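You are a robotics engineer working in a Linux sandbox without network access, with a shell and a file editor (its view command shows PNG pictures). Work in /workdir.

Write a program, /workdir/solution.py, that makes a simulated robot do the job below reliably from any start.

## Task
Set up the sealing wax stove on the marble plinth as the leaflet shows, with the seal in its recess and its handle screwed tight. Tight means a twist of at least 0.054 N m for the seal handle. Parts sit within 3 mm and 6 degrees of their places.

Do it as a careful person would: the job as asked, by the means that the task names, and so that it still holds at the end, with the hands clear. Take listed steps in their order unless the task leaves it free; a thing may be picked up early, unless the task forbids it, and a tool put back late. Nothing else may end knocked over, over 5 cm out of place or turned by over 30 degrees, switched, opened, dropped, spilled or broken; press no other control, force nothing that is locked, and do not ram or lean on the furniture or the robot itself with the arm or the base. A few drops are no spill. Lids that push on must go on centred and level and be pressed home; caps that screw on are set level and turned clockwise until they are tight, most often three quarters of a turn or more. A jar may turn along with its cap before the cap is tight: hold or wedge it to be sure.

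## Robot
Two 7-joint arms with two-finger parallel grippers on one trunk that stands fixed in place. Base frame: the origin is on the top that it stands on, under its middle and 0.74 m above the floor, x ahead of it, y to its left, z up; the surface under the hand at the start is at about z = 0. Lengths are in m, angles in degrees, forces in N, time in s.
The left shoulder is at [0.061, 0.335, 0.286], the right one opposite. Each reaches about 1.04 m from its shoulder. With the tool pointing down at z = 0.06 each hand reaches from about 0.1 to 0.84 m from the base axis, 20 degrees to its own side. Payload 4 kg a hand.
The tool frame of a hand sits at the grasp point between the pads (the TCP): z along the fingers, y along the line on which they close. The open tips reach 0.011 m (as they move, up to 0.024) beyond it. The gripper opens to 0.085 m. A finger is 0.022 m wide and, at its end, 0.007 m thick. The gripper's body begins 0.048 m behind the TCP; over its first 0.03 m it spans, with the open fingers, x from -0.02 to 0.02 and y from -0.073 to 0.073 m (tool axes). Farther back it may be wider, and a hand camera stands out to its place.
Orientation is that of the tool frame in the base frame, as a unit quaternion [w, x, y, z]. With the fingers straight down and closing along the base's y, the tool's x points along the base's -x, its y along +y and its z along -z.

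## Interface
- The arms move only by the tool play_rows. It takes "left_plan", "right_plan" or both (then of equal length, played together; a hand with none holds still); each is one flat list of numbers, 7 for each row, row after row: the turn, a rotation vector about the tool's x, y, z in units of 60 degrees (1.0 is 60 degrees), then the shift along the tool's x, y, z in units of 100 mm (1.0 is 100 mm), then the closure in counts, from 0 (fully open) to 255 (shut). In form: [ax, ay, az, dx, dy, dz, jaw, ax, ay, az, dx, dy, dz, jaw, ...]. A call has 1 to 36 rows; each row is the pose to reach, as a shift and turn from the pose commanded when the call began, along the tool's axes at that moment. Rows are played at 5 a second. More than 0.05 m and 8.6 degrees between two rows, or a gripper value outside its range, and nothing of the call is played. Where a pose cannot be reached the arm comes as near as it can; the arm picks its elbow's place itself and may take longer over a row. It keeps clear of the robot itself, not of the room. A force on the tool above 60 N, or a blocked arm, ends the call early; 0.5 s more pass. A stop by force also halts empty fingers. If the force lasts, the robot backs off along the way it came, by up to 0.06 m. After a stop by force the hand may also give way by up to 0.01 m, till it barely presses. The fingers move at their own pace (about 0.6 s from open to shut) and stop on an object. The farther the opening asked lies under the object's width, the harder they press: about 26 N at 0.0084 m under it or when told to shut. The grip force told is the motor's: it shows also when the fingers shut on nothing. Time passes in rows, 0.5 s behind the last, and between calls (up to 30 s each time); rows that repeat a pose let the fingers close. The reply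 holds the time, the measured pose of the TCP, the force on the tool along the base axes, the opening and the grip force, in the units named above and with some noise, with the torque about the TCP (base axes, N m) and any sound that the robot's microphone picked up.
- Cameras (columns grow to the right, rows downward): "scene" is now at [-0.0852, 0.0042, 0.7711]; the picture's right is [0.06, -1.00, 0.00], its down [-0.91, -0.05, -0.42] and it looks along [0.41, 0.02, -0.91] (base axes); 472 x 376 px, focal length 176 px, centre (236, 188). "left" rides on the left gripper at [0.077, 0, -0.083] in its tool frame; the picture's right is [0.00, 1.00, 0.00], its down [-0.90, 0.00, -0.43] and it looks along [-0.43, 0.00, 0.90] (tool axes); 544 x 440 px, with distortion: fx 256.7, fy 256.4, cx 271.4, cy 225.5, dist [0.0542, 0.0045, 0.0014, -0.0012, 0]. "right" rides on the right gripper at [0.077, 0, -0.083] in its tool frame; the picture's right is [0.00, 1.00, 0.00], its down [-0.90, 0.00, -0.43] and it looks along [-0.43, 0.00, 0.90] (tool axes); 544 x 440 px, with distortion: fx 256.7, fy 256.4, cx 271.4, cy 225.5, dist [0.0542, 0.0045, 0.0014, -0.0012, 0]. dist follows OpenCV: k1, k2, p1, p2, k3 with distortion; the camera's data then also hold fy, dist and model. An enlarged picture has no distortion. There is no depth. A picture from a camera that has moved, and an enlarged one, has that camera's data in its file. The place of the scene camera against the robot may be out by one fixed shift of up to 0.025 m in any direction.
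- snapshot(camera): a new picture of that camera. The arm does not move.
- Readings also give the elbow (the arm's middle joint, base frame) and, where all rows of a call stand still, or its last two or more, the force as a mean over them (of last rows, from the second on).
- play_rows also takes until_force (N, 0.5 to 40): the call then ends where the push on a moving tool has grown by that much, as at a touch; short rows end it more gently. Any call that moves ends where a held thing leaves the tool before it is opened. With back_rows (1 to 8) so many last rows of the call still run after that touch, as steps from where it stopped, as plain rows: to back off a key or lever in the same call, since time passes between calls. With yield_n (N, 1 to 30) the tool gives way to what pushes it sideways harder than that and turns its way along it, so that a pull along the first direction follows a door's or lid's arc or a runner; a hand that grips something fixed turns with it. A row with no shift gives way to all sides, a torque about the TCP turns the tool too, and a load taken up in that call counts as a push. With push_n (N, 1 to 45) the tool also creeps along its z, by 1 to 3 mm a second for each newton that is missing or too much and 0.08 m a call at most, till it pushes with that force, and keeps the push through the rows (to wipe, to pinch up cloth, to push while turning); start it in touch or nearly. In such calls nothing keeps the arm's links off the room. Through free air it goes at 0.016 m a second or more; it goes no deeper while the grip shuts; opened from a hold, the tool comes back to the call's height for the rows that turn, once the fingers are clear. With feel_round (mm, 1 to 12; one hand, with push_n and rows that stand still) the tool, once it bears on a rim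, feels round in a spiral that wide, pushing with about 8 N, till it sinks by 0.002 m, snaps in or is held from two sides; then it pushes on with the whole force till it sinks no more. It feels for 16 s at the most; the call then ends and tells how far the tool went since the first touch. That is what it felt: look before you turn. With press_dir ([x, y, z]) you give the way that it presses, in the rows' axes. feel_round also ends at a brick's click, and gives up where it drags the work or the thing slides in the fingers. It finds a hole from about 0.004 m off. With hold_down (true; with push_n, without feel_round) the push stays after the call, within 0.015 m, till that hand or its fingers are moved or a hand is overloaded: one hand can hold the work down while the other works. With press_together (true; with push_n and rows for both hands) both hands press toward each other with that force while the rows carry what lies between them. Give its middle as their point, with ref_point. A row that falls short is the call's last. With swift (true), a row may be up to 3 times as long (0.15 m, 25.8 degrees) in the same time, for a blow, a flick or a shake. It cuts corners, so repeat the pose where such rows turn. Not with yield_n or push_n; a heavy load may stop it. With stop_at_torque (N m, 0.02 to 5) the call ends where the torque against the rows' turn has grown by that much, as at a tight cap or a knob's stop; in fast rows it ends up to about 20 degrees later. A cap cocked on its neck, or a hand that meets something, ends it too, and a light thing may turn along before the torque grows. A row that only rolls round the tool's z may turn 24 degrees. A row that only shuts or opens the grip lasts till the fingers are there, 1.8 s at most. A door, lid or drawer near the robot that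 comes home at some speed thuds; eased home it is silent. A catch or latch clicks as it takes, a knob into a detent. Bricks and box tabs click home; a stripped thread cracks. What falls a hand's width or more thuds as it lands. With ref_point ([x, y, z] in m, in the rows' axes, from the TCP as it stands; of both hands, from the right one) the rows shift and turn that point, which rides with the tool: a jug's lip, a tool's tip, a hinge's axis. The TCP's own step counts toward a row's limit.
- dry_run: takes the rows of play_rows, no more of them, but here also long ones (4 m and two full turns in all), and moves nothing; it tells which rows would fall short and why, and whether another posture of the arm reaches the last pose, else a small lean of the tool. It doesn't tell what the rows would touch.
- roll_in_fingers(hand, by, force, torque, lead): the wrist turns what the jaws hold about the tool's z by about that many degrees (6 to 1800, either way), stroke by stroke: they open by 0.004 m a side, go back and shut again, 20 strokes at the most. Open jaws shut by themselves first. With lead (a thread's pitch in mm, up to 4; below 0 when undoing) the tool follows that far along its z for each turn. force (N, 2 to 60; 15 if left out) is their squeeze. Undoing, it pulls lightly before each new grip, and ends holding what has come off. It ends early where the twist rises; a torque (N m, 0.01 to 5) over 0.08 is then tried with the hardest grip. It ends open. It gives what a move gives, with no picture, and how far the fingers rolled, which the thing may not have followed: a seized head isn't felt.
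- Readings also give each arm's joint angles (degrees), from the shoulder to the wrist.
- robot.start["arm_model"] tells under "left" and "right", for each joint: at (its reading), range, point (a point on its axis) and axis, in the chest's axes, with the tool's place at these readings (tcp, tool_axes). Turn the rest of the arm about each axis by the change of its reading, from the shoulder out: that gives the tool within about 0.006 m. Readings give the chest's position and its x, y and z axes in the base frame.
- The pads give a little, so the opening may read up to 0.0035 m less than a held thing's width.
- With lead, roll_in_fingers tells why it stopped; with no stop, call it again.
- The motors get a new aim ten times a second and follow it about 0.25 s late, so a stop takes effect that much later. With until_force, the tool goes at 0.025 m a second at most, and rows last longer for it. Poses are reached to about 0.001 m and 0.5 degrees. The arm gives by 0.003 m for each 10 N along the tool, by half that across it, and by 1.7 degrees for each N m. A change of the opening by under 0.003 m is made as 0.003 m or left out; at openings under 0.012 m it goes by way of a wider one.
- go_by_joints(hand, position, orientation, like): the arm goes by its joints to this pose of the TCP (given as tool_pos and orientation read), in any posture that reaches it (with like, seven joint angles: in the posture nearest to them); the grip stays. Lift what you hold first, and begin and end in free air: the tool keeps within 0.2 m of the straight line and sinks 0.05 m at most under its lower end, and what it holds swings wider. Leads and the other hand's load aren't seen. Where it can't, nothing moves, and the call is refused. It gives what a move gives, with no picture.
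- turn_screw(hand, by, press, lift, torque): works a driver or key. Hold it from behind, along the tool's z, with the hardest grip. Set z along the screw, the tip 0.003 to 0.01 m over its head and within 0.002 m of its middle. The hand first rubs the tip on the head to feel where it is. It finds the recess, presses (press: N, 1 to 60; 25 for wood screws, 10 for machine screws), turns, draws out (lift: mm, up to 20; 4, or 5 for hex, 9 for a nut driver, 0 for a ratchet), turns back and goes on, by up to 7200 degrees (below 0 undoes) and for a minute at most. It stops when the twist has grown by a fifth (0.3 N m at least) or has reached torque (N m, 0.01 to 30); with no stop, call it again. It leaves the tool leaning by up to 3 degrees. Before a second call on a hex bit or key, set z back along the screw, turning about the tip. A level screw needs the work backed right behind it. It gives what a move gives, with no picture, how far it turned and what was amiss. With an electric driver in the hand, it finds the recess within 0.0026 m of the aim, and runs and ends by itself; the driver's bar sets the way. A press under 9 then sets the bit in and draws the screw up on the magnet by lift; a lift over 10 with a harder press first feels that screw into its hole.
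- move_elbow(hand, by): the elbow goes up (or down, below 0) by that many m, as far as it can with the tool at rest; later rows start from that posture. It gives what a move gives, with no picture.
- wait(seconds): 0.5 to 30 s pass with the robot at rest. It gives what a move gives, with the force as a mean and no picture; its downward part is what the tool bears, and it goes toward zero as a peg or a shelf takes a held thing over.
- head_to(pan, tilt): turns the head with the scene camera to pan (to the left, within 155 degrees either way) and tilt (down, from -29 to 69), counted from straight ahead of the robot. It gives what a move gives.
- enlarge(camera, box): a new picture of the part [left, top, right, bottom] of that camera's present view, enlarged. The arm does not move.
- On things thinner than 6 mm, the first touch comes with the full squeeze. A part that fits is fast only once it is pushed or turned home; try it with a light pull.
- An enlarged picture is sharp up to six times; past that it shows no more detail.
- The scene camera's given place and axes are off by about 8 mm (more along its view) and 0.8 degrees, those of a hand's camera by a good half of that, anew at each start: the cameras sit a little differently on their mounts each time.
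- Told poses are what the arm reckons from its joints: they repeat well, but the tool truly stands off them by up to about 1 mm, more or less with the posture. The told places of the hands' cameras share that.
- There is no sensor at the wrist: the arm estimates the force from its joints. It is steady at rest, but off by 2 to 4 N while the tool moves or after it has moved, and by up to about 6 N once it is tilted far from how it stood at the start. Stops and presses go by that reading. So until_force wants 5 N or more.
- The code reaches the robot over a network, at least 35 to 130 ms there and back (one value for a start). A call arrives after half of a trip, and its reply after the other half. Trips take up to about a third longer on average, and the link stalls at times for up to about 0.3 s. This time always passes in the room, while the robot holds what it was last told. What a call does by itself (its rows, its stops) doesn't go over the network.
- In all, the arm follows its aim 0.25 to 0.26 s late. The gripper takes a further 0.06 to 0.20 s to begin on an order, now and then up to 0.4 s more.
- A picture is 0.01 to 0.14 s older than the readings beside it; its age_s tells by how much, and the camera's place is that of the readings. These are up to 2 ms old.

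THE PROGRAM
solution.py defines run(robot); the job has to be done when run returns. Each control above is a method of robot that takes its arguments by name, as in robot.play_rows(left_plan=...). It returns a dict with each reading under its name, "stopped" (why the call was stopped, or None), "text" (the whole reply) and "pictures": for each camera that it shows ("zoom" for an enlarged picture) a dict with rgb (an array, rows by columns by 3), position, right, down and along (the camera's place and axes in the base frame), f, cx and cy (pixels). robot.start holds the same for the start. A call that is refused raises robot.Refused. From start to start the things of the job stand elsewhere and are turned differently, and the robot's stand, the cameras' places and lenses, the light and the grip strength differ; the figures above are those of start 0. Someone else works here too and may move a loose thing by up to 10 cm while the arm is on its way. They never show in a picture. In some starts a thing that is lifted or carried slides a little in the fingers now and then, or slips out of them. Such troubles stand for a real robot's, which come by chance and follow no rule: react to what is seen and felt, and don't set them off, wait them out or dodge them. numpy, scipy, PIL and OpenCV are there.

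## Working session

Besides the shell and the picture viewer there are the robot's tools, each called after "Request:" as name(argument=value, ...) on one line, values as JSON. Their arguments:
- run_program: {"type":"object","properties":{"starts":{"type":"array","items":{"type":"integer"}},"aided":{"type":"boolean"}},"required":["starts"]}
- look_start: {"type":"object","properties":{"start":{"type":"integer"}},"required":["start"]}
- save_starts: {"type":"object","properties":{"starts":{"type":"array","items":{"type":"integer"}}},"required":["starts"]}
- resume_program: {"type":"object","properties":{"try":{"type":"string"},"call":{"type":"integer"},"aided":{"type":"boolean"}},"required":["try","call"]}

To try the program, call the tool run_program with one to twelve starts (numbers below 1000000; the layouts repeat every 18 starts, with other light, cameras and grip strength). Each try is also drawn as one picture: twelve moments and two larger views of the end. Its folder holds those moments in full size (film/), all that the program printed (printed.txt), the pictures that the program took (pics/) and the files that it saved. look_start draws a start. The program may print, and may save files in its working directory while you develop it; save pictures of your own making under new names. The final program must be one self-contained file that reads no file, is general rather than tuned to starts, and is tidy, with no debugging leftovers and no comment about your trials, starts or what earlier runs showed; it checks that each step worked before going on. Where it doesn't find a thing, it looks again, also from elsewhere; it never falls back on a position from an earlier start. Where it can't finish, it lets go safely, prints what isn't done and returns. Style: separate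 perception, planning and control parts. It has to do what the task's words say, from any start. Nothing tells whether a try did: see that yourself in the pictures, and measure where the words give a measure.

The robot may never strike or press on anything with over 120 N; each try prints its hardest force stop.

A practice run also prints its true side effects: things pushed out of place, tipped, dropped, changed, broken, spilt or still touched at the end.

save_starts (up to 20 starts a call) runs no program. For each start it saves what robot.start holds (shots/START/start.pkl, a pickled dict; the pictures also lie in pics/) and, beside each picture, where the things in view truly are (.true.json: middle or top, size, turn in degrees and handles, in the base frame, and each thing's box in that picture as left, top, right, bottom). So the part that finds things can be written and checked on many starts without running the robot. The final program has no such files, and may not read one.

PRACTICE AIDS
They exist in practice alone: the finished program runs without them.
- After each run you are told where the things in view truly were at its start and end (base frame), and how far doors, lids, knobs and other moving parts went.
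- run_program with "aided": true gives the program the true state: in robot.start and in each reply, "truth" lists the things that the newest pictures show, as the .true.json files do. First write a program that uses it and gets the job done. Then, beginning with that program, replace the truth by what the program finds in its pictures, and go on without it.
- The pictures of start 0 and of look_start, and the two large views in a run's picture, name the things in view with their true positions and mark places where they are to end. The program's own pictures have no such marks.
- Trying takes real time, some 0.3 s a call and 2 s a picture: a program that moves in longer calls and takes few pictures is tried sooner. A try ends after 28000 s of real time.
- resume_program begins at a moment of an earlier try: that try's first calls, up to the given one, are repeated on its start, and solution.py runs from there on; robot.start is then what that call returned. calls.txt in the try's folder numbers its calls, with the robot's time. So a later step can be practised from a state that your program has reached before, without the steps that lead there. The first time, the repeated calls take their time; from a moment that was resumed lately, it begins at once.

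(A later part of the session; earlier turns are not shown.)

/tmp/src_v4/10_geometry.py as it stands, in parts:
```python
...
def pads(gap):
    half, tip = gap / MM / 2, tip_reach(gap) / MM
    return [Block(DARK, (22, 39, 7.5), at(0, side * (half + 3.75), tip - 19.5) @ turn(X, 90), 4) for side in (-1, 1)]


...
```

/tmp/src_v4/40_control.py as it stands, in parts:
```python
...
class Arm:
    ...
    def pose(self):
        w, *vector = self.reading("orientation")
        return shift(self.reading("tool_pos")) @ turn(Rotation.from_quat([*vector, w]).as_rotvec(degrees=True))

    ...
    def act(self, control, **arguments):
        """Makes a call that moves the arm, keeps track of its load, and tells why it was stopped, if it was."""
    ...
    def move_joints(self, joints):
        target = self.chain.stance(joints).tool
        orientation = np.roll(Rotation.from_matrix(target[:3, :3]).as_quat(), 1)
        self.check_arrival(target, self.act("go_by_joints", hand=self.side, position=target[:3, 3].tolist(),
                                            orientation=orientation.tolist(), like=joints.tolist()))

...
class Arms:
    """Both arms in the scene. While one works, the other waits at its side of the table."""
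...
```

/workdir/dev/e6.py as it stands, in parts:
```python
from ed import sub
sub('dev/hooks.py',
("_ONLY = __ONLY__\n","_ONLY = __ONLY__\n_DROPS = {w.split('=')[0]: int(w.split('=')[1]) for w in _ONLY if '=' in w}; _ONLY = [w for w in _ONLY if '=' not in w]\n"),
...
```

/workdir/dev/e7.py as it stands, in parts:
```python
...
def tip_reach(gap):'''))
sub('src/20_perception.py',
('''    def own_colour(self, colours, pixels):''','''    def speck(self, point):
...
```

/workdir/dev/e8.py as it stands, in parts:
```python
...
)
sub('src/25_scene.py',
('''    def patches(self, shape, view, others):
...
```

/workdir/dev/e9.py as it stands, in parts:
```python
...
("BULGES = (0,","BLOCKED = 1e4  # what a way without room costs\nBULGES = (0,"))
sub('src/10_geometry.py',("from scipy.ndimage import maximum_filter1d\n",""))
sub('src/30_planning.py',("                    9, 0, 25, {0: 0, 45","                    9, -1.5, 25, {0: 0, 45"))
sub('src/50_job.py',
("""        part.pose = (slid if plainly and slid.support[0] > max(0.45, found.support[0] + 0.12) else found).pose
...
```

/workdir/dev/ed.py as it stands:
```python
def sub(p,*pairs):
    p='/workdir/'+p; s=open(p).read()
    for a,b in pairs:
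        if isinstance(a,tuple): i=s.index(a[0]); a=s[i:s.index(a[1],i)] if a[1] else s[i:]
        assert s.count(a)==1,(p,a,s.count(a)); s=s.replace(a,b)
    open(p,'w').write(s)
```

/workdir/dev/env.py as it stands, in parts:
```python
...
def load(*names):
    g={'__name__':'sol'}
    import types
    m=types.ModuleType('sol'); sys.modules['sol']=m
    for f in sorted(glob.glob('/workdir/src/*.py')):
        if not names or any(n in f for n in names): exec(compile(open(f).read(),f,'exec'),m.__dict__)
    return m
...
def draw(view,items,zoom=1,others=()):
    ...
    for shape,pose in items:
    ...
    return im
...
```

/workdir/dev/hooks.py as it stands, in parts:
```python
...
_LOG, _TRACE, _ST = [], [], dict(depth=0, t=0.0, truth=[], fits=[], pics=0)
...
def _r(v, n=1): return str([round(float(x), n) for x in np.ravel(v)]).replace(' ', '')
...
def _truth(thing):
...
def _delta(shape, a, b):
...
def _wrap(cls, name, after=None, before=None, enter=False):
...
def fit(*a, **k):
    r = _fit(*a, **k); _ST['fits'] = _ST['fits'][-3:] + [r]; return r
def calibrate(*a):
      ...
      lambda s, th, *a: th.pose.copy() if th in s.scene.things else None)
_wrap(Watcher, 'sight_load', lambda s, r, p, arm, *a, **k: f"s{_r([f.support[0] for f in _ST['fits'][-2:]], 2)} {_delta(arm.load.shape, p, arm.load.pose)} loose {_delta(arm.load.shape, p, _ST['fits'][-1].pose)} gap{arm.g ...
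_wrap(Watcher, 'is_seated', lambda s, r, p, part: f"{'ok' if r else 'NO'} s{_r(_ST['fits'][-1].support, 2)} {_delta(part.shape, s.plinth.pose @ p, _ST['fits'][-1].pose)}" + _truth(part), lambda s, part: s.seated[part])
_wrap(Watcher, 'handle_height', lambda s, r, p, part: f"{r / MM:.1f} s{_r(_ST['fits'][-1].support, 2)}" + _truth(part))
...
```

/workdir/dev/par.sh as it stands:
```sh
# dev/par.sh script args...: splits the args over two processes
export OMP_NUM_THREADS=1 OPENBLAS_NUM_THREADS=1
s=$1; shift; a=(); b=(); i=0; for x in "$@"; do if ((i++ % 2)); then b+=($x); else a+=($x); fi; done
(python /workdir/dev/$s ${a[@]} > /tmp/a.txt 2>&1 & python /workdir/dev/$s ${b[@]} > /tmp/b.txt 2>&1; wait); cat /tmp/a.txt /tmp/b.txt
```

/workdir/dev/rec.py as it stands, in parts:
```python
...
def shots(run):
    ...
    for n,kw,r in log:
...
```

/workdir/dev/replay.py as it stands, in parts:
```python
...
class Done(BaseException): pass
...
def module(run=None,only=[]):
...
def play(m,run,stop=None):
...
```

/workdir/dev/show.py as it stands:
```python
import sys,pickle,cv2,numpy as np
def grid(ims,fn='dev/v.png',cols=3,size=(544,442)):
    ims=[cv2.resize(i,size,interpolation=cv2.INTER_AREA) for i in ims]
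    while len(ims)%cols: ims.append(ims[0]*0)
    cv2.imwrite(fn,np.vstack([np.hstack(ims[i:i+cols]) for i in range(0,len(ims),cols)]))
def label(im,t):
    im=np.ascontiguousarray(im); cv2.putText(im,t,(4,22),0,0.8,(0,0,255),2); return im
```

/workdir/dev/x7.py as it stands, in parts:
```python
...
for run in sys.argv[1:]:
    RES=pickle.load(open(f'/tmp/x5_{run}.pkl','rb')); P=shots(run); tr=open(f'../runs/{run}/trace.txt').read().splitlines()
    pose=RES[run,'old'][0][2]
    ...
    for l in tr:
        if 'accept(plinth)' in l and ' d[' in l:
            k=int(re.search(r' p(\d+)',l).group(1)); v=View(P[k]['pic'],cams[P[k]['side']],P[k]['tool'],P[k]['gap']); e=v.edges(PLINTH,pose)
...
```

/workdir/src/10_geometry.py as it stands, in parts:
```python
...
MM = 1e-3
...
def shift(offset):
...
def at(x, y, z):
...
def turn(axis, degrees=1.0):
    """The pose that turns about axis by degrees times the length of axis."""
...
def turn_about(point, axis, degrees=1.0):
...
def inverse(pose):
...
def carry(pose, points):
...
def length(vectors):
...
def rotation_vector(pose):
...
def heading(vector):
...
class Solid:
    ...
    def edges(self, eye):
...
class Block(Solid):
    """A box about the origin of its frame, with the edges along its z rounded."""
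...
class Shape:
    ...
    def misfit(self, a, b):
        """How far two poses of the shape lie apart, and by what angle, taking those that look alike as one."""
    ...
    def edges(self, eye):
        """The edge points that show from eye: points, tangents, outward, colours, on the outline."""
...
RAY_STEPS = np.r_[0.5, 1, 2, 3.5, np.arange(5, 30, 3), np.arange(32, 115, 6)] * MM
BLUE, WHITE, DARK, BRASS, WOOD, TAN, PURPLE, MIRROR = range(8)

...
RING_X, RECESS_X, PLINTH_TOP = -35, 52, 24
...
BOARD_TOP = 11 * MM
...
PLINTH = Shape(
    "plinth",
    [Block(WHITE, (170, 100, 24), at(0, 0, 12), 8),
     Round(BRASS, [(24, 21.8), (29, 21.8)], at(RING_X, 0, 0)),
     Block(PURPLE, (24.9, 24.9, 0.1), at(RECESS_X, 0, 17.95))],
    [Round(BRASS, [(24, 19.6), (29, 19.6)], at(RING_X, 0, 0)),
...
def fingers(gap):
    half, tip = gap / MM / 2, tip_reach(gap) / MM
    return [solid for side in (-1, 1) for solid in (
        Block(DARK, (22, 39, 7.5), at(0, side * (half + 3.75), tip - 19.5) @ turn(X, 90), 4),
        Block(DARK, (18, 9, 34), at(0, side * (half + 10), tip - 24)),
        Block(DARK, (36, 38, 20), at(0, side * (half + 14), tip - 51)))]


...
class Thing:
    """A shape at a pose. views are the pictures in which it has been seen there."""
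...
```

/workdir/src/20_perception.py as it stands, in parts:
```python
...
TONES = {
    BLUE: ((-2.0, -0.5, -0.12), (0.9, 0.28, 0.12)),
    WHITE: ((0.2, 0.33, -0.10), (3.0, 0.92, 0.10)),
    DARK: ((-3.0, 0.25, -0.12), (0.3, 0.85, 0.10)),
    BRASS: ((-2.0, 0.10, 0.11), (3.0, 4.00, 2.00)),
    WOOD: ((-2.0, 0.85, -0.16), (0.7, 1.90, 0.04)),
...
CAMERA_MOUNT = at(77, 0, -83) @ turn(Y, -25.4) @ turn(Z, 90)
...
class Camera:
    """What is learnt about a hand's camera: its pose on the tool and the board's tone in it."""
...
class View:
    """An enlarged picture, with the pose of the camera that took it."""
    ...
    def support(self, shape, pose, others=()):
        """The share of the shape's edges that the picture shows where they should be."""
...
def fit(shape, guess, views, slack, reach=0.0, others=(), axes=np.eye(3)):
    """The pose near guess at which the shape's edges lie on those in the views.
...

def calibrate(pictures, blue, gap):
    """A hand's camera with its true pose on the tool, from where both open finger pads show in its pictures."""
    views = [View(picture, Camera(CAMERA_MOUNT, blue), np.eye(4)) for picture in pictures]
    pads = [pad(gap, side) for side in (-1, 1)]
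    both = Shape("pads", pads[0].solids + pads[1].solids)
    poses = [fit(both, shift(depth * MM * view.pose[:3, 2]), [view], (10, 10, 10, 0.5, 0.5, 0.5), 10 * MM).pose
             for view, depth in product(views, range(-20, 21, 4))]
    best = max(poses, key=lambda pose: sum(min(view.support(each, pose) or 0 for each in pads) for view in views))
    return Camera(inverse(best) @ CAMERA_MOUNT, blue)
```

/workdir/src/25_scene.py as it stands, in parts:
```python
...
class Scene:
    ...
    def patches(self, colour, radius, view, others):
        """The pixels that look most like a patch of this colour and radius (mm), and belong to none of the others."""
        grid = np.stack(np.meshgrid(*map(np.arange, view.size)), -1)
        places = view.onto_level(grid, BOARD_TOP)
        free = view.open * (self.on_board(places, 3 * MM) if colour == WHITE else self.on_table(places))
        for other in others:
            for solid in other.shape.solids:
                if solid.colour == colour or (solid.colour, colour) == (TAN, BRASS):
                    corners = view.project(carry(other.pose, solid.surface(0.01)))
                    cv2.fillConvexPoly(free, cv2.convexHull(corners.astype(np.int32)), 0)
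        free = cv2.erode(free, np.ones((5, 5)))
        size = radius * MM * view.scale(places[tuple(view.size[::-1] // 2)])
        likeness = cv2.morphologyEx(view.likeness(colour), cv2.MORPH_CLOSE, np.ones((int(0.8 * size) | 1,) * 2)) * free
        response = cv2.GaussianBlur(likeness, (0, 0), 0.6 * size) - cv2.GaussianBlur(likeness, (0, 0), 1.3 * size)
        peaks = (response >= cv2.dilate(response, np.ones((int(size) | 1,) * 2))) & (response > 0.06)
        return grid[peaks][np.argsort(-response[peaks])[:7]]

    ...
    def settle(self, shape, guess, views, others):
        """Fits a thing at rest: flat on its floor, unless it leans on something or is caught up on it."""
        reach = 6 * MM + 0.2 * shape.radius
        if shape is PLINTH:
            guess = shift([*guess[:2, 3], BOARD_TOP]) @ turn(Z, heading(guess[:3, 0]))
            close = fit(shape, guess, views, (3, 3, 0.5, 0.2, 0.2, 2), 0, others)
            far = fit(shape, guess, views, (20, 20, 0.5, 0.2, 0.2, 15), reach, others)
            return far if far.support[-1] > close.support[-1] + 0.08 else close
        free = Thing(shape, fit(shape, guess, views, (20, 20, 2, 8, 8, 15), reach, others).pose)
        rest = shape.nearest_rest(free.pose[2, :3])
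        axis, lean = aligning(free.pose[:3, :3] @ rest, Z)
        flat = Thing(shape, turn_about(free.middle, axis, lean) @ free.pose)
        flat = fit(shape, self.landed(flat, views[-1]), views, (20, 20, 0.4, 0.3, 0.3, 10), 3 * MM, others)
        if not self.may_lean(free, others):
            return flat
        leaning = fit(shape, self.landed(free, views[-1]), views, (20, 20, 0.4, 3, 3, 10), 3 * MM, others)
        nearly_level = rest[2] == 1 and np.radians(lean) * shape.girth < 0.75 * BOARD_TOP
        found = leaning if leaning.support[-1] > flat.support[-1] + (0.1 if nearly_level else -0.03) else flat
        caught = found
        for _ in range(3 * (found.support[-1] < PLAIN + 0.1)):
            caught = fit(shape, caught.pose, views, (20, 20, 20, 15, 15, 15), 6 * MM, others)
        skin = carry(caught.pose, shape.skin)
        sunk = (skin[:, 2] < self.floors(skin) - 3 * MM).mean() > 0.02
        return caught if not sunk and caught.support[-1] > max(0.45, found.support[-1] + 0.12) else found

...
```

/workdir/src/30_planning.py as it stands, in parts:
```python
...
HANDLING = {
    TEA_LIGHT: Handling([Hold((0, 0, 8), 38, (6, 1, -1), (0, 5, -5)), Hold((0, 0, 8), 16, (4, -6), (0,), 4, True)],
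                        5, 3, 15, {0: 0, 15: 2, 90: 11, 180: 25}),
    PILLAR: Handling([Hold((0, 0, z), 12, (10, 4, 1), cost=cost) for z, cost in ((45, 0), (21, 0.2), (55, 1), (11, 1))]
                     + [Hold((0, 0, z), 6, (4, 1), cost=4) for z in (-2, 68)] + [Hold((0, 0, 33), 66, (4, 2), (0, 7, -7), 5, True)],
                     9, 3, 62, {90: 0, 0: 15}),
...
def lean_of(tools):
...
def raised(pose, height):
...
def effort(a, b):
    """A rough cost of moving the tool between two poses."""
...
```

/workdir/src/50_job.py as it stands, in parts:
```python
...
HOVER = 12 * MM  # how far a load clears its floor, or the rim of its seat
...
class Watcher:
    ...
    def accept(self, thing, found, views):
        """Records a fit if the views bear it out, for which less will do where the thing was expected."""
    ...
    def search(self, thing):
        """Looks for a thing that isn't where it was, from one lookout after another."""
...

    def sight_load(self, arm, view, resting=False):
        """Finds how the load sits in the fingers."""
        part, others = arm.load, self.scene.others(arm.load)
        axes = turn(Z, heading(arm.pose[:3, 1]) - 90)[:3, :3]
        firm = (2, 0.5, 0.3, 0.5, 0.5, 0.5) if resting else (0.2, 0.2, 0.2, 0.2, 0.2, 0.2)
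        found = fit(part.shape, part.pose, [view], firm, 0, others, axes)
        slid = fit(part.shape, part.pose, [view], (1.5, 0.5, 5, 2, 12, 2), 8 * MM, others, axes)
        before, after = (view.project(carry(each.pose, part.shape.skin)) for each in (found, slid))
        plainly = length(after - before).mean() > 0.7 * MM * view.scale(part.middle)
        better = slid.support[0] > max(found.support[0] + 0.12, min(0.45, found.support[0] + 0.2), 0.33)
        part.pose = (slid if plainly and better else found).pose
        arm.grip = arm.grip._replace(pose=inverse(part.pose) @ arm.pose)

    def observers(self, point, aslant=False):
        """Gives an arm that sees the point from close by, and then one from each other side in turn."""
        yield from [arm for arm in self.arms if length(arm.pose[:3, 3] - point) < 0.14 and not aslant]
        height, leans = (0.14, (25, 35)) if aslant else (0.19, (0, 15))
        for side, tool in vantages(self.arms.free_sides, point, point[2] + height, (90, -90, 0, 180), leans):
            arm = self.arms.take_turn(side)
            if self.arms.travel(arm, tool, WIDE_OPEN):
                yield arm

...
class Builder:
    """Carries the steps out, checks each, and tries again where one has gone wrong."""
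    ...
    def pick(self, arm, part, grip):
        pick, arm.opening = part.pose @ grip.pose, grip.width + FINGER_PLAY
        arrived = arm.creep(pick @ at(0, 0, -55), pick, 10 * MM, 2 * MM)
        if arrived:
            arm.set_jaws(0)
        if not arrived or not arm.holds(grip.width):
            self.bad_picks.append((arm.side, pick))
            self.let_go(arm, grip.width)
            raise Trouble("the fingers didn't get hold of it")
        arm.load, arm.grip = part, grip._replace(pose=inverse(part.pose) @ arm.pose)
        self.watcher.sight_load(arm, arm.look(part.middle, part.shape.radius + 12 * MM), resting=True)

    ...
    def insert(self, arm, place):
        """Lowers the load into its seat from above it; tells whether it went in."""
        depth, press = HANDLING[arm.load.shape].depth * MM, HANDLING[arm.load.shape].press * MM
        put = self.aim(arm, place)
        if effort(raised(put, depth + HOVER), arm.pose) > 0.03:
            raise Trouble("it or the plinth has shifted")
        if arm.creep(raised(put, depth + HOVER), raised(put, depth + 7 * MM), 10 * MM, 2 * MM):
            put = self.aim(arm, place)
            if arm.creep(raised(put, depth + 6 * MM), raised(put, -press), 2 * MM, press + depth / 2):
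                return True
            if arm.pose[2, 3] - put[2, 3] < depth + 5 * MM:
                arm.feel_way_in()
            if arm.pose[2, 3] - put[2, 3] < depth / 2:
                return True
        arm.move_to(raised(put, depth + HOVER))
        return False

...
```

```bash
cd /workdir && python - <<'E'
import sys; sys.path.insert(0,'dev')
from ed import sub
sub('src/10_geometry.py',("Block(DARK, (36, 38, 20), at(0, side * (half + 14), tip - 51)))]","Block(DARK, (36, 33 + 0.12 * half, 20), at(0, side * (0.94 * half + 16.5), tip - 51)))]"))
E
cd dev; cat > y1.py <<'E'
"""in-hand sightings: compare firm, loose and multi-start fits"""
from env import *
from rec import shots
SH={v.name:v for v in vars(S).values() if isinstance(v,Shape)}
D=pickle.load(open('/tmp/pads.pkl','rb'))
def cases(run):
    P=shots(run); cams={d['side']:calibrate(d['pads'],d['blue'],d['gap']) for d in D if d['run']==run}
    for r in pickle.load(open(f'/tmp/loads_{run}.pkl','rb')):
        p=P[r['pic']]; cam=Camera(r['mount'],r['blue'])
        yield r,View(p['pic'],cam,p['tool'],p['gap']),SH[r['shape']],[Thing(SH[n],q) for n,q in r['others']]
if __name__=='__main__':
  for run in sys.argv[1:]:
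    out=[]
    for r,v,shape,others in cases(run):
        tool=r['tool']; axes=turn(Z,heading(tool[:3,1])-90)[:3,:3]; prior=r['prior']
        firm=fit(shape,prior,[v],(2,.5,.3,.5,.5,.5) if r['resting'] else (.2,)*6,0,others,axes)
        loose=fit(shape,prior,[v],(1.5,.5,5,2,12,2),8*MM,others,axes)
        t=time.time(); multi=[]
        for tilt,drop in product((0,-12,12,-24,24),(0,6,12)):
            g=raised(turn_about(tool[:3,3]+tool[:3,2]*0.012,tool[:3,1],tilt)@prior,-drop*MM)
            multi.append(fit(shape,g,[v],(2,.5,5,2,8,2),4*MM,others,axes))
        out.append(dict(r,firm=tuple(firm),loose=tuple(loose),multi=[tuple(m) for m in multi],cpu=time.time()-t))
    pickle.dump(out,open(f'/tmp/y1_{run}.pkl','wb'))
E
(time bash par.sh y1.py $(cd ../runs; ls -d 02[01]*)) 2>&1 | tail; cat > y2.py <<'E'
from env import *
SH={v.name:v for v in vars(S).values() if isinstance(v,Shape)}
R=[r for f in sorted(glob.glob('/tmp/y1_*.pkl')) for r in pickle.load(open(f,'rb'))]
def dd(r,pose):
    sh=SH[r['shape']]; t=r['tool']; ax=turn(Z,heading(t[:3,1])-90)[:3,:3]
    return np.r_[(carry(pose,sh.middle)-carry(r['prior'],sh.middle))@ax/MM, rotation_vector(pose@inverse(r['prior']))@ax]
for n in SH:
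    A=[r for r in R if r['shape']==n]
    if A: print(n,len(A),'old firm',np.percentile([r['s'][0] for r in A],[5,25,50]),'firm',np.percentile([r['firm'][1][0] for r in A],[5,25,50]),'loose',np.percentile([r['loose'][1][0] for r in A],[5,25,50]),'multi',np.percentile([max(m[1][0] for m in r['multi']) for r in A],[5,25,50]),'cpu',np.mean([r['cpu'] for r in A]).round(1))
for r in R:
    m=max(r['multi'],key=lambda m:m[1][0])
    if max(m[1][0],r['loose'][1][0])>r['firm'][1][0]+0.1: print(r['run'][-3:],r['pic'],r['shape'][-6:],'R' if r['resting'] else '',f"{r['firm'][1][0]:.2f} L {r['loose'][1][0]:.2f}",dd(r,r['loose'][0])[[0,2,4]].round(0),f'M {m[1][0]:.2f}',dd(r,m[0]).round(0),'was',dd(r,r['after'])[[0,2,4]].round(0))
E
python y2.py | sed 's/\. / /g; s/\.\]/]/g; s/  */ /g'
```

```text
real	3m40.374s
user	7m10.752s
sys	0m1.871s
tea light 56 old firm [0.35 0.47 0.55] firm [0.35 0.47 0.55] loose [0.42 0.49 0.6 ] multi [0.43 0.52 0.61] cpu 0.4
pillar 232 old firm [0.4 0.53 0.59] firm [0.49 0.61 0.68] loose [0.52 0.64 0.69] multi [0.56 0.65 0.69] cpu 0.4
plate 55 old firm [0.64 0.72 0.79] firm [0.64 0.72 0.79] loose [0.66 0.75 0.79] multi [0.66 0.75 0.79] cpu 0.9
spoon 64 old firm [0.54 0.64 0.71] firm [0.55 0.66 0.73] loose [0.6 0.69 0.77] multi [0.61 0.7 0.77] cpu 0.7
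seal head 75 old firm [0.55 0.6 0.62] firm [0.54 0.6 0.63] loose [0.57 0.61 0.64] multi [0.59 0.62 0.65] cpu 0.6
seal handle 108 old firm [0.29 0.43 0.48] firm [0.29 0.44 0.48] loose [0.36 0.44 0.49] multi [0.37 0.45 0.5 ] cpu 0.5
116 20 pillar 0.55 L 0.71 [-0 -1 3] M 0.71 [-1 0 -1 -0 3 0] was [ 0 -2 3]
117 31 pillar 0.27 L 0.50 [ 0 -10 4] M 0.71 [ 1 0 -14 0 2 -0] was [ 0 -11 4]
117 32 pillar 0.48 L 0.72 [ 0 -3 -3] M 0.73 [ 2 0 -4 0 -2 0] was [-0 -0 0]
117 60 handle 0.15 L 0.40 [ 1 0 -7] M 0.59 [ 4 -0 1 -2 -14 -0] was [-0 0 -0]
117 70 handle 0.05 L 0.48 [-7 0 5] M 0.61 [-11 -0 -3 -1 8 0] was [-7 0 5]
123 35 pillar R 0.51 L 0.75 [2 0 3] M 0.77 [ 1 0 0 -0 4 -0] was [1 0 4]
123 59 l head R 0.57 L 0.57 [0 0 1] M 0.83 [ 2 0 -5 1 12 0] was [1 0 0]
123 60 l head 0.58 L 0.80 [ 5 -4 10] M 0.80 [ 6 -0 -4 0 10 0] was [ 5 -4 10]
124 14 light R 0.07 L 0.24 [-2 -6 10] M 0.37 [ 2 -1 3 -0 -26 1] was [1 0 0]
124 15 light 0.07 L 0.45 [-2 17 -5] M 0.48 [ 4 0 4 0 -29 0] was [-2 17 -5]
125 52 l head R 0.51 L 0.73 [-0 4 -3] M 0.73 [-0 1 4 -0 -3 1] was [2 0 0]
125 53 l head 0.54 L 0.71 [ 0 5 -4] M 0.71 [ 0 0 5 0 -4 -0] was [ 0 5 -4]
110 51 spoon 0.54 L 0.81 [ 0 -3 -3] M 0.82 [ 0 -0 -3 -2 -3 1] was [ 0 -3 -3]
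111 16 light 0.51 L 0.56 [ 0 0 -1] M 0.62 [ 1 0 -2 0 -0 0] was [ 0 0 -0]
111 17 light 0.51 L 0.62 [ 1 -2 0] M 0.62 [ 1 -0 -2 0 0 0] was [ 0 -0 -0]
111 55 handle R 0.37 L 0.44 [-1 -0 2] M 0.48 [-3 -1 -3 1 8 5] was [ 1 -0 -0]
111 59 handle R 0.36 L 0.46 [-0 -0 1] M 0.47 [-1 -1 1 3 0 0] was [-0 0 0]
115 15 light 0.50 L 0.61 [ 1 -0 1] M 0.61 [ 1 -0 -1 -0 1 -0] was [0 0 0]
115 34 pillar 0.35 L 0.48 [-0 -2 5] M 0.48 [-0 0 -2 0 5 0] was [0 0 0]
118 16 light 0.46 L 0.49 [ -1 -11 -7] M 0.57 [ 1 -0 -1 0 1 -0] was [0 0 0]
118 25 pillar 0.61 L 0.73 [ 0 -1 2] M 0.73 [ 0 0 -1 -0 2 -0] was [ 0 -2 2]
119 15 light 0.48 L 0.60 [ 1 -1 1] M 0.60 [ 1 -0 -1 0 1 -0] was [0 0 0]
119 16 light 0.49 L 0.61 [ 0 -1 1] M 0.61 [ 1 -0 -1 0 1 -0] was [0 0 0]
119 20 pillar 0.14 L 0.37 [-3 -9 2] M 0.69 [ -5 0 -15 0 20 -0] was [-0 -0 -0]
119 21 pillar 0.18 L 0.39 [ -3 -12 6] M 0.68 [ -6 -0 -13 0 20 -0] was [-0 -0 0]
119 22 pillar 0.17 L 0.41 [-4 -8 4] M 0.78 [ -5 -0 -14 -0 21 0] was [-3 -9 8]
119 51 pillar 0.47 L 0.70 [ 0 -2 2] M 0.69 [ 0 -0 -2 -0 2 0] was [ 0 -2 2]
119 69 l head R 0.44 L 0.53 [ 3 -6 -4] M 0.56 [ 4 0 -6 -0 -4 -0] was [-0 -0 0]
119 73 l head R 0.61 L 0.71 [ 5 -1 8] M 0.71 [ 5 0 -1 0 8 0] was [ 1 -0 -0]
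119 74 l head 0.54 L 0.60 [-1 -5 0] M 0.71 [-2 0 -8 1 8 -0] was [ 0 -0 -0]
120 22 light 0.42 L 0.46 [ -0 -12 -3] M 0.56 [ 0 -0 -2 -0 -32 0] was [0 0 0]
120 23 light 0.43 L 0.45 [ -0 -12 -6] M 0.58 [ 1 0 -2 -0 1 -0] was [0 0 0]
120 74 handle 0.11 L 0.41 [-1 -3 4] M 0.66 [-2 0 -7 -0 13 0] was [-1 -4 5]
121 46 plate 0.29 L 0.82 [-0 -6 4] M 0.82 [-0 0 -6 -0 4 0] was [-0 -6 4]
122 24 pillar 0.48 L 0.69 [ 1 -0 6] M 0.70 [ 1 0 -0 -0 6 0] was [ 1 -3 3]
122 25 pillar 0.47 L 0.67 [0 2 4] M 0.67 [ 0 0 2 -1 4 0] was [0 0 0]
122 40 pillar 0.35 L 0.44 [-0 -4 1] M 0.54 [-1 0 -1 0 3 -0] was [-0 -5 1]
122 41 pillar 0.39 L 0.40 [-0 0 -0] M 0.56 [-1 -0 4 -0 2 0] was [ 0 -0 -0]
```

```bash
cd /workdir && python - <<'E'
import sys; sys.path.insert(0,'dev')
from ed import sub
sub('src/20_perception.py',("def calibrate(",'''def fit_held(part, tool, view, others, just_taken):
    """The pose of a part between the fingers: where it was, unless it has plainly slid down or swung in them."""
    axes, pinch = turn(Z, heading(tool[:3, 1]) - 90)[:3, :3], carry(tool, 12 * MM * Z)
    firm = fit(part.shape, part.pose, [view], (2, 0.5, 0.3, 0.5, 0.5, 0.5) if just_taken else [0.2] * 6, 0, others, axes)
    options = [(max(firm.support[0] + 0.08, 0.25), firm.pose)]
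    for swing, drop in product((0, -12, 12, -24, 24), (0, 6, 12)):
        guess = at(0, 0, -drop) @ turn_about(pinch, tool[:3, 1], swing) @ part.pose
        slid = fit(part.shape, guess, [view], (2, 0.5, 5, 2, 8, 2), 4 * MM, others, axes)
        off, turned = part.shape.misfit(part.pose, slid.pose)
        options.append((slid.support[0] - 0.003 * (off / MM + turned), slid.pose))
    return max(options, key=lambda option: option[0])[1]


def calibrate('''))
sub('src/50_job.py',(("    def sight_load(","    def observers"),'''    def sight_load(self, arm, view, just_taken=False):
        """Finds how the load sits in the fingers."""
        arm.load.pose = fit_held(arm.load, arm.pose, view, self.scene.others(arm.load), just_taken)
        arm.grip = arm.grip._replace(pose=inverse(arm.load.pose) @ arm.pose)

'''),("resting=True","just_taken=True"),
("""        if effort(raised(put, depth + HOVER), arm.pose) > 0.03:
""","""        if effort(raised(put, depth + HOVER), arm.pose) > 0.03 or lean_of(put) > HANDLING[arm.load.shape].lean + 3:
"""))
sub('dev/hooks.py',(("_wrap(Watcher, 'sight_load'","_wrap(Watcher, 'is_seated'"),'''_wrap(Watcher, 'sight_load', lambda s, r, p, arm, *a, **k: f"s{_r([_ST['fits'][-16].support[0], max(f.support[0] for f in _ST['fits'][-15:])], 2)} {_delta(arm.load.shape, p, arm.load.pose)} gap{arm.gap / MM:.1f}" + _truth(arm.load), lambda s, arm, *a, **k: arm.load.pose.copy())
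'''),("_ST['fits'][-3:]","_ST['fits'][-20:]"))
E
cd dev; cat > y3.py <<'E'
from y1 import *
for run in sys.argv[1:]:
    grip=None
    for r,v,shape,others in cases(run):
        tool=r['tool']; prior=r['prior'] if r['resting'] else tool@inverse(grip)
        pose=fit_held(Thing(shape,prior),tool,v,others,r['resting']); grip=inverse(pose)@tool
        ax=turn(Z,heading(tool[:3,1])-90)[:3,:3]; d=np.r_[(carry(pose,shape.middle)-carry(prior,shape.middle))@ax/MM, rotation_vector(pose@inverse(prior))@ax]
        if abs(d[2])>1 or abs(d[3:]).max()>1.5 or abs(d[0])>3: print(run[-3:],r['pic'],shape.name[-6:],'R'*r['resting'],f'{v.support(shape,pose,others):.2f}',str([round(x) for x in d]).replace(' ',''))
E
bash par.sh y3.py $(cd ../runs; ls -d 02[01]*) | sort -n | column -c 200
```

```text
bash: column: command not found
```

```bash
cat /tmp/a.txt /tmp/b.txt | sort -n | paste - - -
```

```text
110 51 spoon  0.82 [0,0,-3,-2,-3,1]	111 16  light  0.62 [1,0,-2,0,0,0]	111 59 handle R 0.46 [0,-1,0,2,1,0]
114 17  light  0.69 [1,0,-2,0,0,0]	115 29 pillar  0.60 [-1,0,-1,0,2,0]	116 20 pillar  0.71 [0,0,-1,0,3,0]
117 31 pillar  0.71 [0,0,-13,0,1,0]	117 60 handle  0.59 [4,0,1,-2,-14,0]	117 70 handle  0.60 [-11,0,-3,-2,8,0]
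118 16  light  0.57 [1,0,-1,0,1,0]	118 25 pillar  0.73 [0,0,-1,0,2,0]	119 15  light  0.60 [1,0,-1,0,1,0]
119 20 pillar  0.69 [-5,0,-15,0,20,0]	119 51 pillar  0.70 [0,0,-2,0,2,0]	119 69 l head R 0.56 [4,0,-6,0,-4,0]
119 74 l head  0.70 [-2,0,-8,1,8,0]	120 22  light  0.56 [1,0,-1,0,1,0]	120 74 handle  0.66 [-2,0,-7,0,13,0]
121 46 plate  0.82 [0,0,-6,0,4,0]	122 24 pillar  0.70 [-2,0,0,0,6,0]	122 40 pillar  0.54 [-1,0,-1,0,3,0]
123 35 pillar R 0.77 [1,0,0,0,4,0]	123 55 l head R 0.82 [0,0,0,0,2,0]	123 59 l head R 0.83 [2,0,-5,1,12,0]
124 14  light R 0.37 [2,-1,3,0,-26,1]	125 52 l head R 0.73 [0,1,4,0,-3,1]	
```

```bash
cd /workdir/dev && grep calibrate ../runs/021_start115/trace.txt; cat > x8.py <<'E'
from y1 import *
run='021_start115'; P=shots(run); RES=pickle.load(open(f'/tmp/x5_{run}.pkl','rb'))
cams={d['side']:calibrate(d['pads'],d['blue'],d['gap']) for d in D if d['run']==run}
for s,c in cams.items(): m=inverse(CAMERA_MOUNT)@c.mount; print(s,m[:3,3]/MM,rotation_vector(m))
for side,tool,pose,s in RES[run,'new']: print(side,(tool[:3,3]/MM).round(),'yaw',heading(tool[:3,0]).round(),'lean',lean_of(tool).round(),(pose[:3,3]/MM).round(1),heading(pose[:3,0]).round(1),round(s,2))
ims=[]; pose=RES[run,'new'][0][2]
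for k in (82,89,90):
    p=P[k]; v=View(p['pic'],cams[p['side']],p['tool'],p['gap']); f=fit(PLINTH,pose,[v],(3,3,.5,.2,.2,2),5*MM); print(k,f.pose[:3,3]/MM,f.support,heading(p['tool'][:3,0]))
    ims.append(draw(v,[(PLINTH,f.pose)],2))
grid(ims,'v.png',3)
E
python x8.py | tail -22
```

```text
  19.3 c7   p4  calibrate [-5.4,-5.0,-9.2] [0.21,-0.04,0.38] 0.56
  19.3 c7   p4  calibrate [-10.7,0.3,9.6] [0.09,-0.22,-0.23] 0.51
  21.0 c10  p6  calibrate [1.5,-3.8,0.9] [-0.09,-0.06,0.32] 0.65
  21.0 c10  p6  calibrate [1.6,-4.1,0.5] [-0.05,-0.08,0.5] 0.59
left [-5.19 -4.57 -8.92] [ 0.27 -0.11  0.32]
right [ 1.4  -3.39  1.14] [-0.03 -0.02  0.33]
right [ 317. -112.   84.] yaw 36.0 lean 0.0 [ 300.7 -143.3   10.2] -113.7 0.65
right [ 316. -110.   80.] yaw 36.0 lean 0.0 [ 300.7 -143.3   10.2] -113.7 0.64
right [ 316. -110.  138.] yaw 37.0 lean 0.0 [ 300.9 -143.3   10.5] -113.6 0.66
left [ 338. -143.  303.] yaw 0.0 lean 12.0 [ 296.3 -144.9   11.3] -113.9 0.67
left [ 334. -145.  303.] yaw 0.0 lean 12.0 [ 296.7 -144.8   11.2] -113.8 0.67
left [ 341. -103.  108.] yaw 7.0 lean 8.0 [ 298.5 -144.    11.1] -113.8 0.56
left [ 341. -101.  103.] yaw 7.0 lean 8.0 [ 298.6 -144.    11.3] -113.7 0.56
left [ 286. -125.  107.] yaw -24.0 lean 8.0 [ 298.4 -142.7   10.3] -113.7 0.52
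left [ 296. -126.  153.] yaw -24.0 lean 8.0 [ 298.1 -142.3   10.2] -113.8 0.56
82 [ 298.   -142.68   10.62] [np.float64(0.45189930329061795)] -24.125702796004525
89 [ 298.52 -138.04   10.32] [np.float64(0.24496878072984032)] -68.81023509015981
90 [ 298.65 -139.16   10.13] [np.float64(0.21507494154145257)] -68.23479428921475
```

View /workdir/dev/v.png

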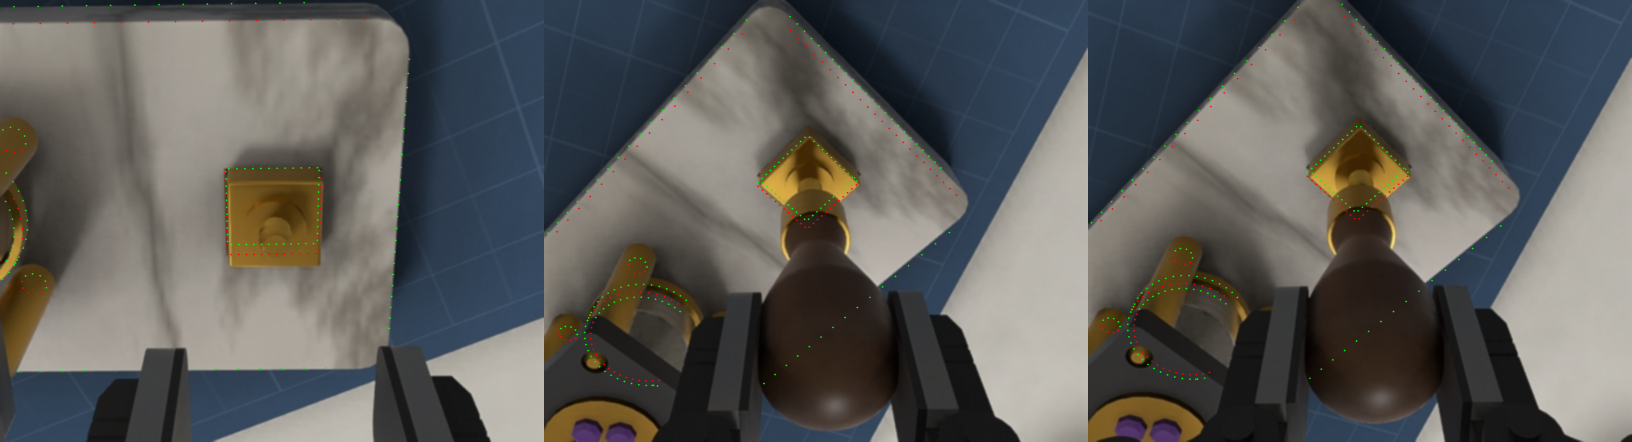

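```bash
cd /workdir/dev && cat > y4.py <<'E'
from y1 import *
import dataclasses
A=PLINTH
B=dataclasses.replace(A,solids=[Block(MIRROR,(169.98,99.98,23.9),at(0,0,11.95),8),Block(WHITE,(170,100,0.1),at(0,0,23.95),8)]+A.solids[1:])
def settle(shape,guess,views,others):
    close=fit(shape,guess,views,(3,3,.5,.2,.2,2),0,others); far=fit(shape,guess,views,(20,20,.5,.2,.2,15),6*MM+.2*shape.radius,others)
    return far if far.support[-1]>close.support[-1]+.08 else close
rng=np.random.default_rng(0)
for run in sys.argv[1:]:
    P=shots(run); cams={d['side']:calibrate(d['pads'],d['blue'],d['gap']) for d in D if d['run']==run}; out=[]
    L=pickle.load(open(f'/tmp/loads_{run}.pkl','rb')); poses=np.array([dict(r['others'])['plinth'] for r in L if 'plinth' in dict(r['others'])])
    ref=shift([*np.median(poses[:,:2,3],0),BOARD_TOP])@turn(Z,heading(poses[:,:3,0].mean(0)))
    tr=open(f'../runs/{run}/trace.txt').read()
    for r in L:
        if f"p{r['pic']:<3d}" not in ' '.join(l for l in tr.splitlines() if 'accept(plinth)' in l): continue
        p=P[r['pic']]; v=View(p['pic'],cams[p['side']],p['tool'],p['gap']); others=[Thing(SH[n],q) for n,q in r['others'] if n!='plinth']+[Thing(SH[r['shape']],r['after'])]
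        if v.edges(A,ref).weights.sum()<25: continue
        gs=[shift([*rng.normal(0,2*MM,2),0])@ref for _ in range(3)]; seat=at(RECESS_X if 'seal' in r['shape'] else RING_X,0,24)[:3,3]
        for n,sh in (('A',A),('B',B)):
            F=[settle(sh,g,[v],others) for g in gs]
            out.append((run,r['pic'],r['shape'],n,np.array([(carry(f.pose,seat)-carry(ref,seat))/MM for f in F]),[f.support[0] for f in F]))
    pickle.dump(out,open(f'/tmp/y4_{run}.pkl','wb'))
E
(time bash par.sh y4.py $(cd ../runs; ls -d 02[01]*)) 2>&1 | tail -5; cat > y5.py <<'E'
from env import *
R=[r for f in sorted(glob.glob('/tmp/y4_*.pkl')) for r in pickle.load(open(f,'rb'))]
for n in dict.fromkeys(r[3] for r in R):
    e=np.array([length(r[4][:,:2]) for r in R if r[3]==n]); s=np.array([r[5] for r in R if r[3]==n]); z=np.array([r[4][:,2] for r in R if r[3]==n])
    print(n,len(e),'err pct',np.percentile(e,[50,90,99,100]),'>2.5:',(e>2.5).sum(),'mode splits',(np.ptp(e,axis=1)>1).sum(),'z',z.mean().round(2),z.std().round(2),'support',np.percentile(s,[0,5,50]))
    for r in R:
        if r[3]==n and length(r[4][:,:2]).max()>2.5: print('  ',r[0][-3:],r[1],r[2],length(r[4][:,:2]),np.round(r[5],2))
E
python y5.py
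```

```text
real	3m19.390s
user	6m21.607s
sys	0m0.662s
A 334 err pct [ 0.59  1.35  4.85 12.04] >2.5: 46 mode splits 28 z -0.26 0.37 support [0.35 0.55 0.74]
   112 66 seal handle [2.71 0.73 3.03] [0.48 0.52 0.48]
   116 65 seal handle [0.66 0.66 4.5 ] [0.64 0.64 0.54]
   117 50 spoon [2.24 0.67 3.86] [0.79 0.84 0.85]
   117 85 spoon [1.1  5.09 3.41] [0.83 0.83 0.66]
   117 91 spoon [0.78 3.37 0.74] [0.57 0.54 0.57]
   117 92 spoon [2.82 1.05 1.06] [0.35 0.45 0.45]
   123 77 seal handle [0.45 0.45 3.87] [0.49 0.49 0.38]
   123 78 seal handle [4.8  0.63 0.63] [0.39 0.5  0.5 ]
   124 25 pillar [4.51 0.35 4.5 ] [0.55 0.6  0.55]
   124 49 spoon [4.55 1.47 6.25] [0.77 0.71 0.81]
   108 64 seal handle [2.67 2.67 1.1 ] [0.6  0.6  0.65]
   109 53 spoon [4.12 0.78 1.27] [0.71 0.85 0.79]
   109 54 spoon [ 3.35  3.04 12.04] [0.8  0.81 0.62]
   110 27 pillar [ 1.19  1.19 10.54] [0.65 0.65 0.44]
   110 52 spoon [1.5  2.89 3.07] [0.78 0.83 0.83]
   113 45 spoon [6.07 6.06 0.4 ] [0.63 0.63 0.86]
   113 46 spoon [4.11 3.84 0.72] [0.86 0.7  0.83]
   115 43 pillar [2.55 2.41 2.5 ] [0.52 0.52 0.52]
   115 67 spoon [2.61 2.6  2.6 ] [0.55 0.55 0.55]
   115 68 spoon [2.64 2.65 2.64] [0.67 0.67 0.67]
   115 80 seal head [0.26 0.26 6.45] [0.62 0.62 0.45]
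   115 81 seal head [0.19 0.19 6.31] [0.65 0.65 0.49]
   115 89 seal handle [2.63 4.86 4.86] [0.48 0.48 0.48]
   115 90 seal handle [4.04 4.04 4.05] [0.4  0.4  0.41]
   118 45 spoon [0.61 1.08 2.52] [0.87 0.86 0.83]
   118 46 spoon [3.37 4.14 0.33] [0.79 0.86 0.87]
   121 52 spoon [ 0.78  0.78 11.28] [0.5  0.51 0.4 ]
B 334 err pct [ 0.59  1.32  3.83 12.1 ] >2.5: 40 mode splits 19 z -0.24 0.39 support [0.37 0.6  0.74]
   117 49 spoon [2.1  7.42 1.11] [0.8  0.62 0.83]
   117 50 spoon [2.76 0.67 3.86] [0.82 0.81 0.82]
   117 85 spoon [1.1  5.09 3.21] [0.8  0.8  0.66]
   117 91 spoon [2.31 3.34 0.74] [0.52 0.55 0.56]
   117 92 spoon [2.78 2.56 1.06] [0.37 0.38 0.46]
   124 49 spoon [3.59 1.47 1.45] [0.75 0.71 0.71]
   124 73 seal handle [0.23 0.23 2.55] [0.66 0.66 0.59]
   109 33 pillar [2.86 2.87 2.86] [0.58 0.58 0.58]
   109 34 pillar [3.13 3.13 3.13] [0.6  0.6  0.61]
   109 53 spoon [4.12 0.78 1.27] [0.71 0.82 0.78]
   109 54 spoon [ 3.41  3.05 12.1 ] [0.79 0.79 0.63]
   110 52 spoon [1.58 2.89 3.07] [0.77 0.81 0.81]
   111 60 seal handle [1.32 1.32 3.47] [0.69 0.69 0.6 ]
   111 61 seal handle [1.5  3.75 3.74] [0.68 0.62 0.62]
   113 45 spoon [6.1  6.09 6.07] [0.63 0.63 0.63]
   113 46 spoon [4.14 3.83 0.74] [0.83 0.7  0.8 ]
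   115 67 spoon [2.62 2.62 2.61] [0.59 0.6  0.6 ]
   115 68 spoon [2.65 2.66 2.65] [0.64 0.64 0.64]
   118 45 spoon [0.61 1.08 2.52] [0.84 0.83 0.81]
   118 46 spoon [3.36 4.14 0.33] [0.76 0.83 0.84]
   121 27 pillar [0.68 2.82 0.68] [0.65 0.56 0.65]
```

```bash
cd /workdir/dev && python - <<'E'
s=open('y4.py').read()
i=s.index('def settle'); j=s.index('rng=')
s=s[:i]+'''def settle(shape,guess,views,others):
    F=[fit(shape,guess@at(*o,0),views,(3,3,.5,.2,.2,2),0,others) for o in ((0,0),(2.5,2.5),(-2.5,2.5),(2.5,-2.5),(-2.5,-2.5))]+[fit(shape,guess,views,(20,20,.5,.2,.2,15),6*MM+.2*shape.radius,others)]
    return max(F,key=lambda f:f.support[-1]-min(.08,12*length((f.pose-guess)[:3,3])))
'''+s[j:]
s=s.replace("(('A',A),('B',B))","(('A2',A),('B2',B))").replace('range(3)]','range(2)]').replace('/tmp/y4_{run}','/tmp/y4_m{run}')
open('y6.py','w').write(s)
E
(time bash par.sh y6.py $(cd ../runs; ls -d 02[01]*)) 2>&1 | tail -5; python y5.py | awk '/^A2/{p=1} p'
```

```text
real	5m42.444s
user	10m56.278s
sys	0m0.704s
A2 334 err pct [0.59 1.21 2.8  9.32] >2.5: 15 mode splits 5 z -0.27 0.37 support [0.41 0.57 0.74]
   112 57 seal head [0.81 9.32] [0.63 0.68]
   117 49 spoon [2.15 2.6 ] [0.87 0.85]
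   110 52 spoon [3.12 0.48] [0.83 0.79]
   113 46 spoon [4.2  4.11] [0.86 0.86]
   115 67 spoon [2.61 2.6 ] [0.56 0.56]
   115 68 spoon [2.64 2.64] [0.68 0.68]
   115 89 seal handle [2.63 2.63] [0.48 0.48]
   115 90 seal handle [4.04 3.48] [0.41 0.41]
   119 79 seal head [8.21 0.37] [0.65 0.61]
   120 56 spoon [0.46 2.51] [0.83 0.83]
B2 334 err pct [0.59 1.25 2.73 5.2 ] >2.5: 12 mode splits 6 z -0.24 0.4 support [0.4  0.61 0.75]
   117 92 spoon [1.04 5.2 ] [0.46 0.4 ]
   109 33 pillar [2.87 2.08] [0.58 0.63]
   109 34 pillar [3.13 2.37] [0.6  0.65]
   110 52 spoon [3.12 0.48] [0.81 0.78]
   113 45 spoon [0.62 3.67] [0.83 0.83]
   113 46 spoon [4.2  3.57] [0.83 0.81]
   115 67 spoon [2.62 2.61] [0.6 0.6]
   115 68 spoon [2.66 2.65] [0.64 0.64]
   120 56 spoon [0.45 2.5 ] [0.8  0.81]
```

```bash
cd /workdir/dev && python - <<'E'
s=open('y6.py').read()
s=s.replace("def settle","S.TONES[8]=((-3.0,0.2,-0.12),(3.0,0.92,0.10))\nC=dataclasses.replace(A,solids=[Block(8,(169.98,99.98,23.9),at(0,0,11.95),8)]+B.solids[1:])\ndef settle",1)
s=s.replace("(('A2',A),('B2',B))","(('C2',C),)").replace('/tmp/y4_m{run}','/tmp/y4_n{run}')
open('y7.py','w').write(s)
E
(time bash par.sh y7.py $(cd ../runs; ls -d 02[01]*)) 2>&1 | tail -5; python y5.py | awk '/^C2/{p=1} p'
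```

```text
real	3m31.662s
user	6m48.665s
sys	0m0.533s
C2 334 err pct [0.57 1.16 2.61 6.11] >2.5: 9 mode splits 8 z -0.24 0.39 support [0.49 0.66 0.79]
   117 92 spoon [1.03 5.22] [0.53 0.5 ]
   113 45 spoon [6.11 0.41] [0.73 0.91]
   113 46 spoon [4.18 3.98] [0.91 0.91]
   115 67 spoon [2.62 2.61] [0.68 0.68]
   115 68 spoon [2.64 2.64] [0.72 0.72]
   120 56 spoon [0.44 2.5 ] [0.9 0.9]
```

```bash
cd /workdir && python - <<'E'
import sys; sys.path.insert(0,'dev')
from ed import sub
sub('src/10_geometry.py',("BLUE, WHITE, DARK, BRASS, WOOD, TAN, PURPLE, MIRROR = range(8)","BLUE, WHITE, GREY, DARK, BRASS, WOOD, TAN, PURPLE, MIRROR = range(9)"),
("    [Block(WHITE, (170, 100, 24), at(0, 0, 12), 8),\n","    [Block(GREY, (169.98, 99.98, 23.9), at(0, 0, 11.95), 8), Block(WHITE, (170, 100, 0.1), at(0, 0, 23.95), 8),\n"))
sub('src/20_perception.py',("    DARK: ((-3.0","    GREY: ((-3.0, 0.20, -0.12), (3.0, 0.92, 0.10)),\n    DARK: ((-3.0"))
sub('src/25_scene.py',("if solid.colour == colour or (solid.colour, colour) == (TAN, BRASS):","if colour in (solid.colour, {TAN: BRASS, GREY: WHITE}.get(solid.colour)):"),
(("""        if shape is PLINTH:
            guess = shift(""","        free = Thing(shape, fit("),"""        if shape is PLINTH:
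            guess = shift([*guess[:2, 3], BOARD_TOP]) @ turn(Z, heading(guess[:3, 0]))
            fits = [fit(shape, guess @ at(x, y, 0), views, (3, 3, 0.5, 0.2, 0.2, 2), 0, others)
                    for x, y in [(0, 0), *product((-2.5, 2.5), repeat=2)]]
            fits.append(fit(shape, guess, views, (20, 20, 0.5, 0.2, 0.2, 15), reach, others))
            return max(fits, key=lambda found: found.support[-1] - min(0.08, 12 * length((found.pose - guess)[:3, 3])))
"""))
E
cd dev; cat > y8.py <<'E'
"""survey with the present sources on recorded pictures"""
import replay,sys,re
for run in sys.argv[1:]:
    m=replay.module(None); m.Builder.install=lambda *a:(_ for _ in ()).throw(replay.Done('surveyed')); m.Builder.withdraw=lambda s:None
    m.Arms.travel=lambda s,arm,*a,**k: [arm.move_joints(arm.joints+0) if 0 else arm.act('go_by_joints',hand=arm.side,like=arm.joints) for _ in iter(lambda: arm.robot._r.log[arm.robot._r.k][0]=='go_by_joints' and arm.robot._r.log[arm.robot._r.k][1]['hand']==arm.side,False)] or True
    replay.play(m,run)
    old=[l for l in open(f'../runs/{run}/trace.txt').read().split('install')[0].splitlines() if 'accept' in l]; new=[l for l in m._TRACE if 'accept' in l]
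    f=lambda L:[(re.search(r'accept\((.*?)\) (\w+) s\[(.*?)\] (\[.*?\])',l).groups()) for l in L]
    o,n=f(old),f(new); out=[]
    for a,b in zip(o,n):
        d=m.length(m.np.subtract(eval(a[3]),eval(b[3])))
        if a[:2]!=b[:2] or d>2 or a[0]=='plinth': out.append(f'{b[0]} {b[1]} {a[2]}->{b[2]} d{d:.1f}')
    print(run,len(o),len(n),out,m._TRACE[-1])
E
(time bash par.sh y8.py $(cd ../runs; ls -d 02[01]*)) 2>&1 | grep -v "replay ended: surveyed"
```

```text
020_start112 6 6 ['plinth ok 0.74->0.87 d0.3']   21.6 c18  p14 END cpu 33
020_start117 6 6 ['plinth ok 0.78->0.86 d0.6', 'tea light ok 0.63->0.59 d19.1']   18.7 c16  p12 END cpu 61
replay ended: call 18: recorded go_by_joints, asked enlarge
020_start124 6 2 ['plinth ok 0.82->0.84 d0.3']   20.8 c17  p12 END cpu 80
021_start108 6 6 ['plinth ok 0.8->0.85 d0.6', 'seal head ok 0.51->0.48 d4.8']   20.6 c21  p16 END cpu 116
021_start110 6 6 ['plinth ok 0.77->0.85 d1.2']   21.2 c22  p18 END cpu 157
021_start113 6 6 ['plinth ok 0.78->0.85 d0.3']   21.5 c16  p12 END cpu 184
021_start115 6 6 ['plinth ok 0.8->0.87 d0.3']   21.0 c16  p12 END cpu 213
021_start119 6 6 ['plinth ok 0.78->0.86 d0.2']   19.3 c17  p12 END cpu 237
021_start121 6 6 ['plinth ok 0.8->0.86 d0.1']   18.8 c22  p18 END cpu 268
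020_start116 6 6 ['plinth ok 0.75->0.84 d0.9']   21.8 c16  p12 END cpu 26
020_start123 6 6 ['plinth ok 0.61->0.66 d0.3']   21.2 c22  p18 END cpu 65
replay ended: call 17: recorded go_by_joints, asked enlarge
020_start125 6 5 ['plinth ok 0.74->0.83 d1.8', 'tea light ok 0.85->0.84 d2.3', 'seal handle ok 0.66->0.67 d2.8']   21.1 c16  p12 END cpu 93
021_start109 6 6 ['plinth ok 0.7->0.81 d0.4']   20.9 c24  p20 END cpu 130
replay ended: call 18: recorded go_by_joints, asked enlarge
021_start111 6 2 ['plinth ok 0.78->0.82 d1.4']   21.0 c17  p13 END cpu 146
021_start114 6 6 ['plinth ok 0.73->0.83 d0.6', 'seal handle ok 0.63->0.6 d2.1']   21.1 c17  p13 END cpu 176
021_start118 6 6 ['plinth ok 0.81->0.89 d0.4']   21.6 c17  p12 END cpu 202
021_start120 6 6 ['plinth ok 0.74->0.83 d0.6']   21.6 c23  p19 END cpu 235
021_start122 6 6 ['plinth ok 0.65->0.78 d0.9']   21.9 c21  p16 END cpu 269

real	4m31.172s
user	8m54.957s
sys	0m1.933s
```

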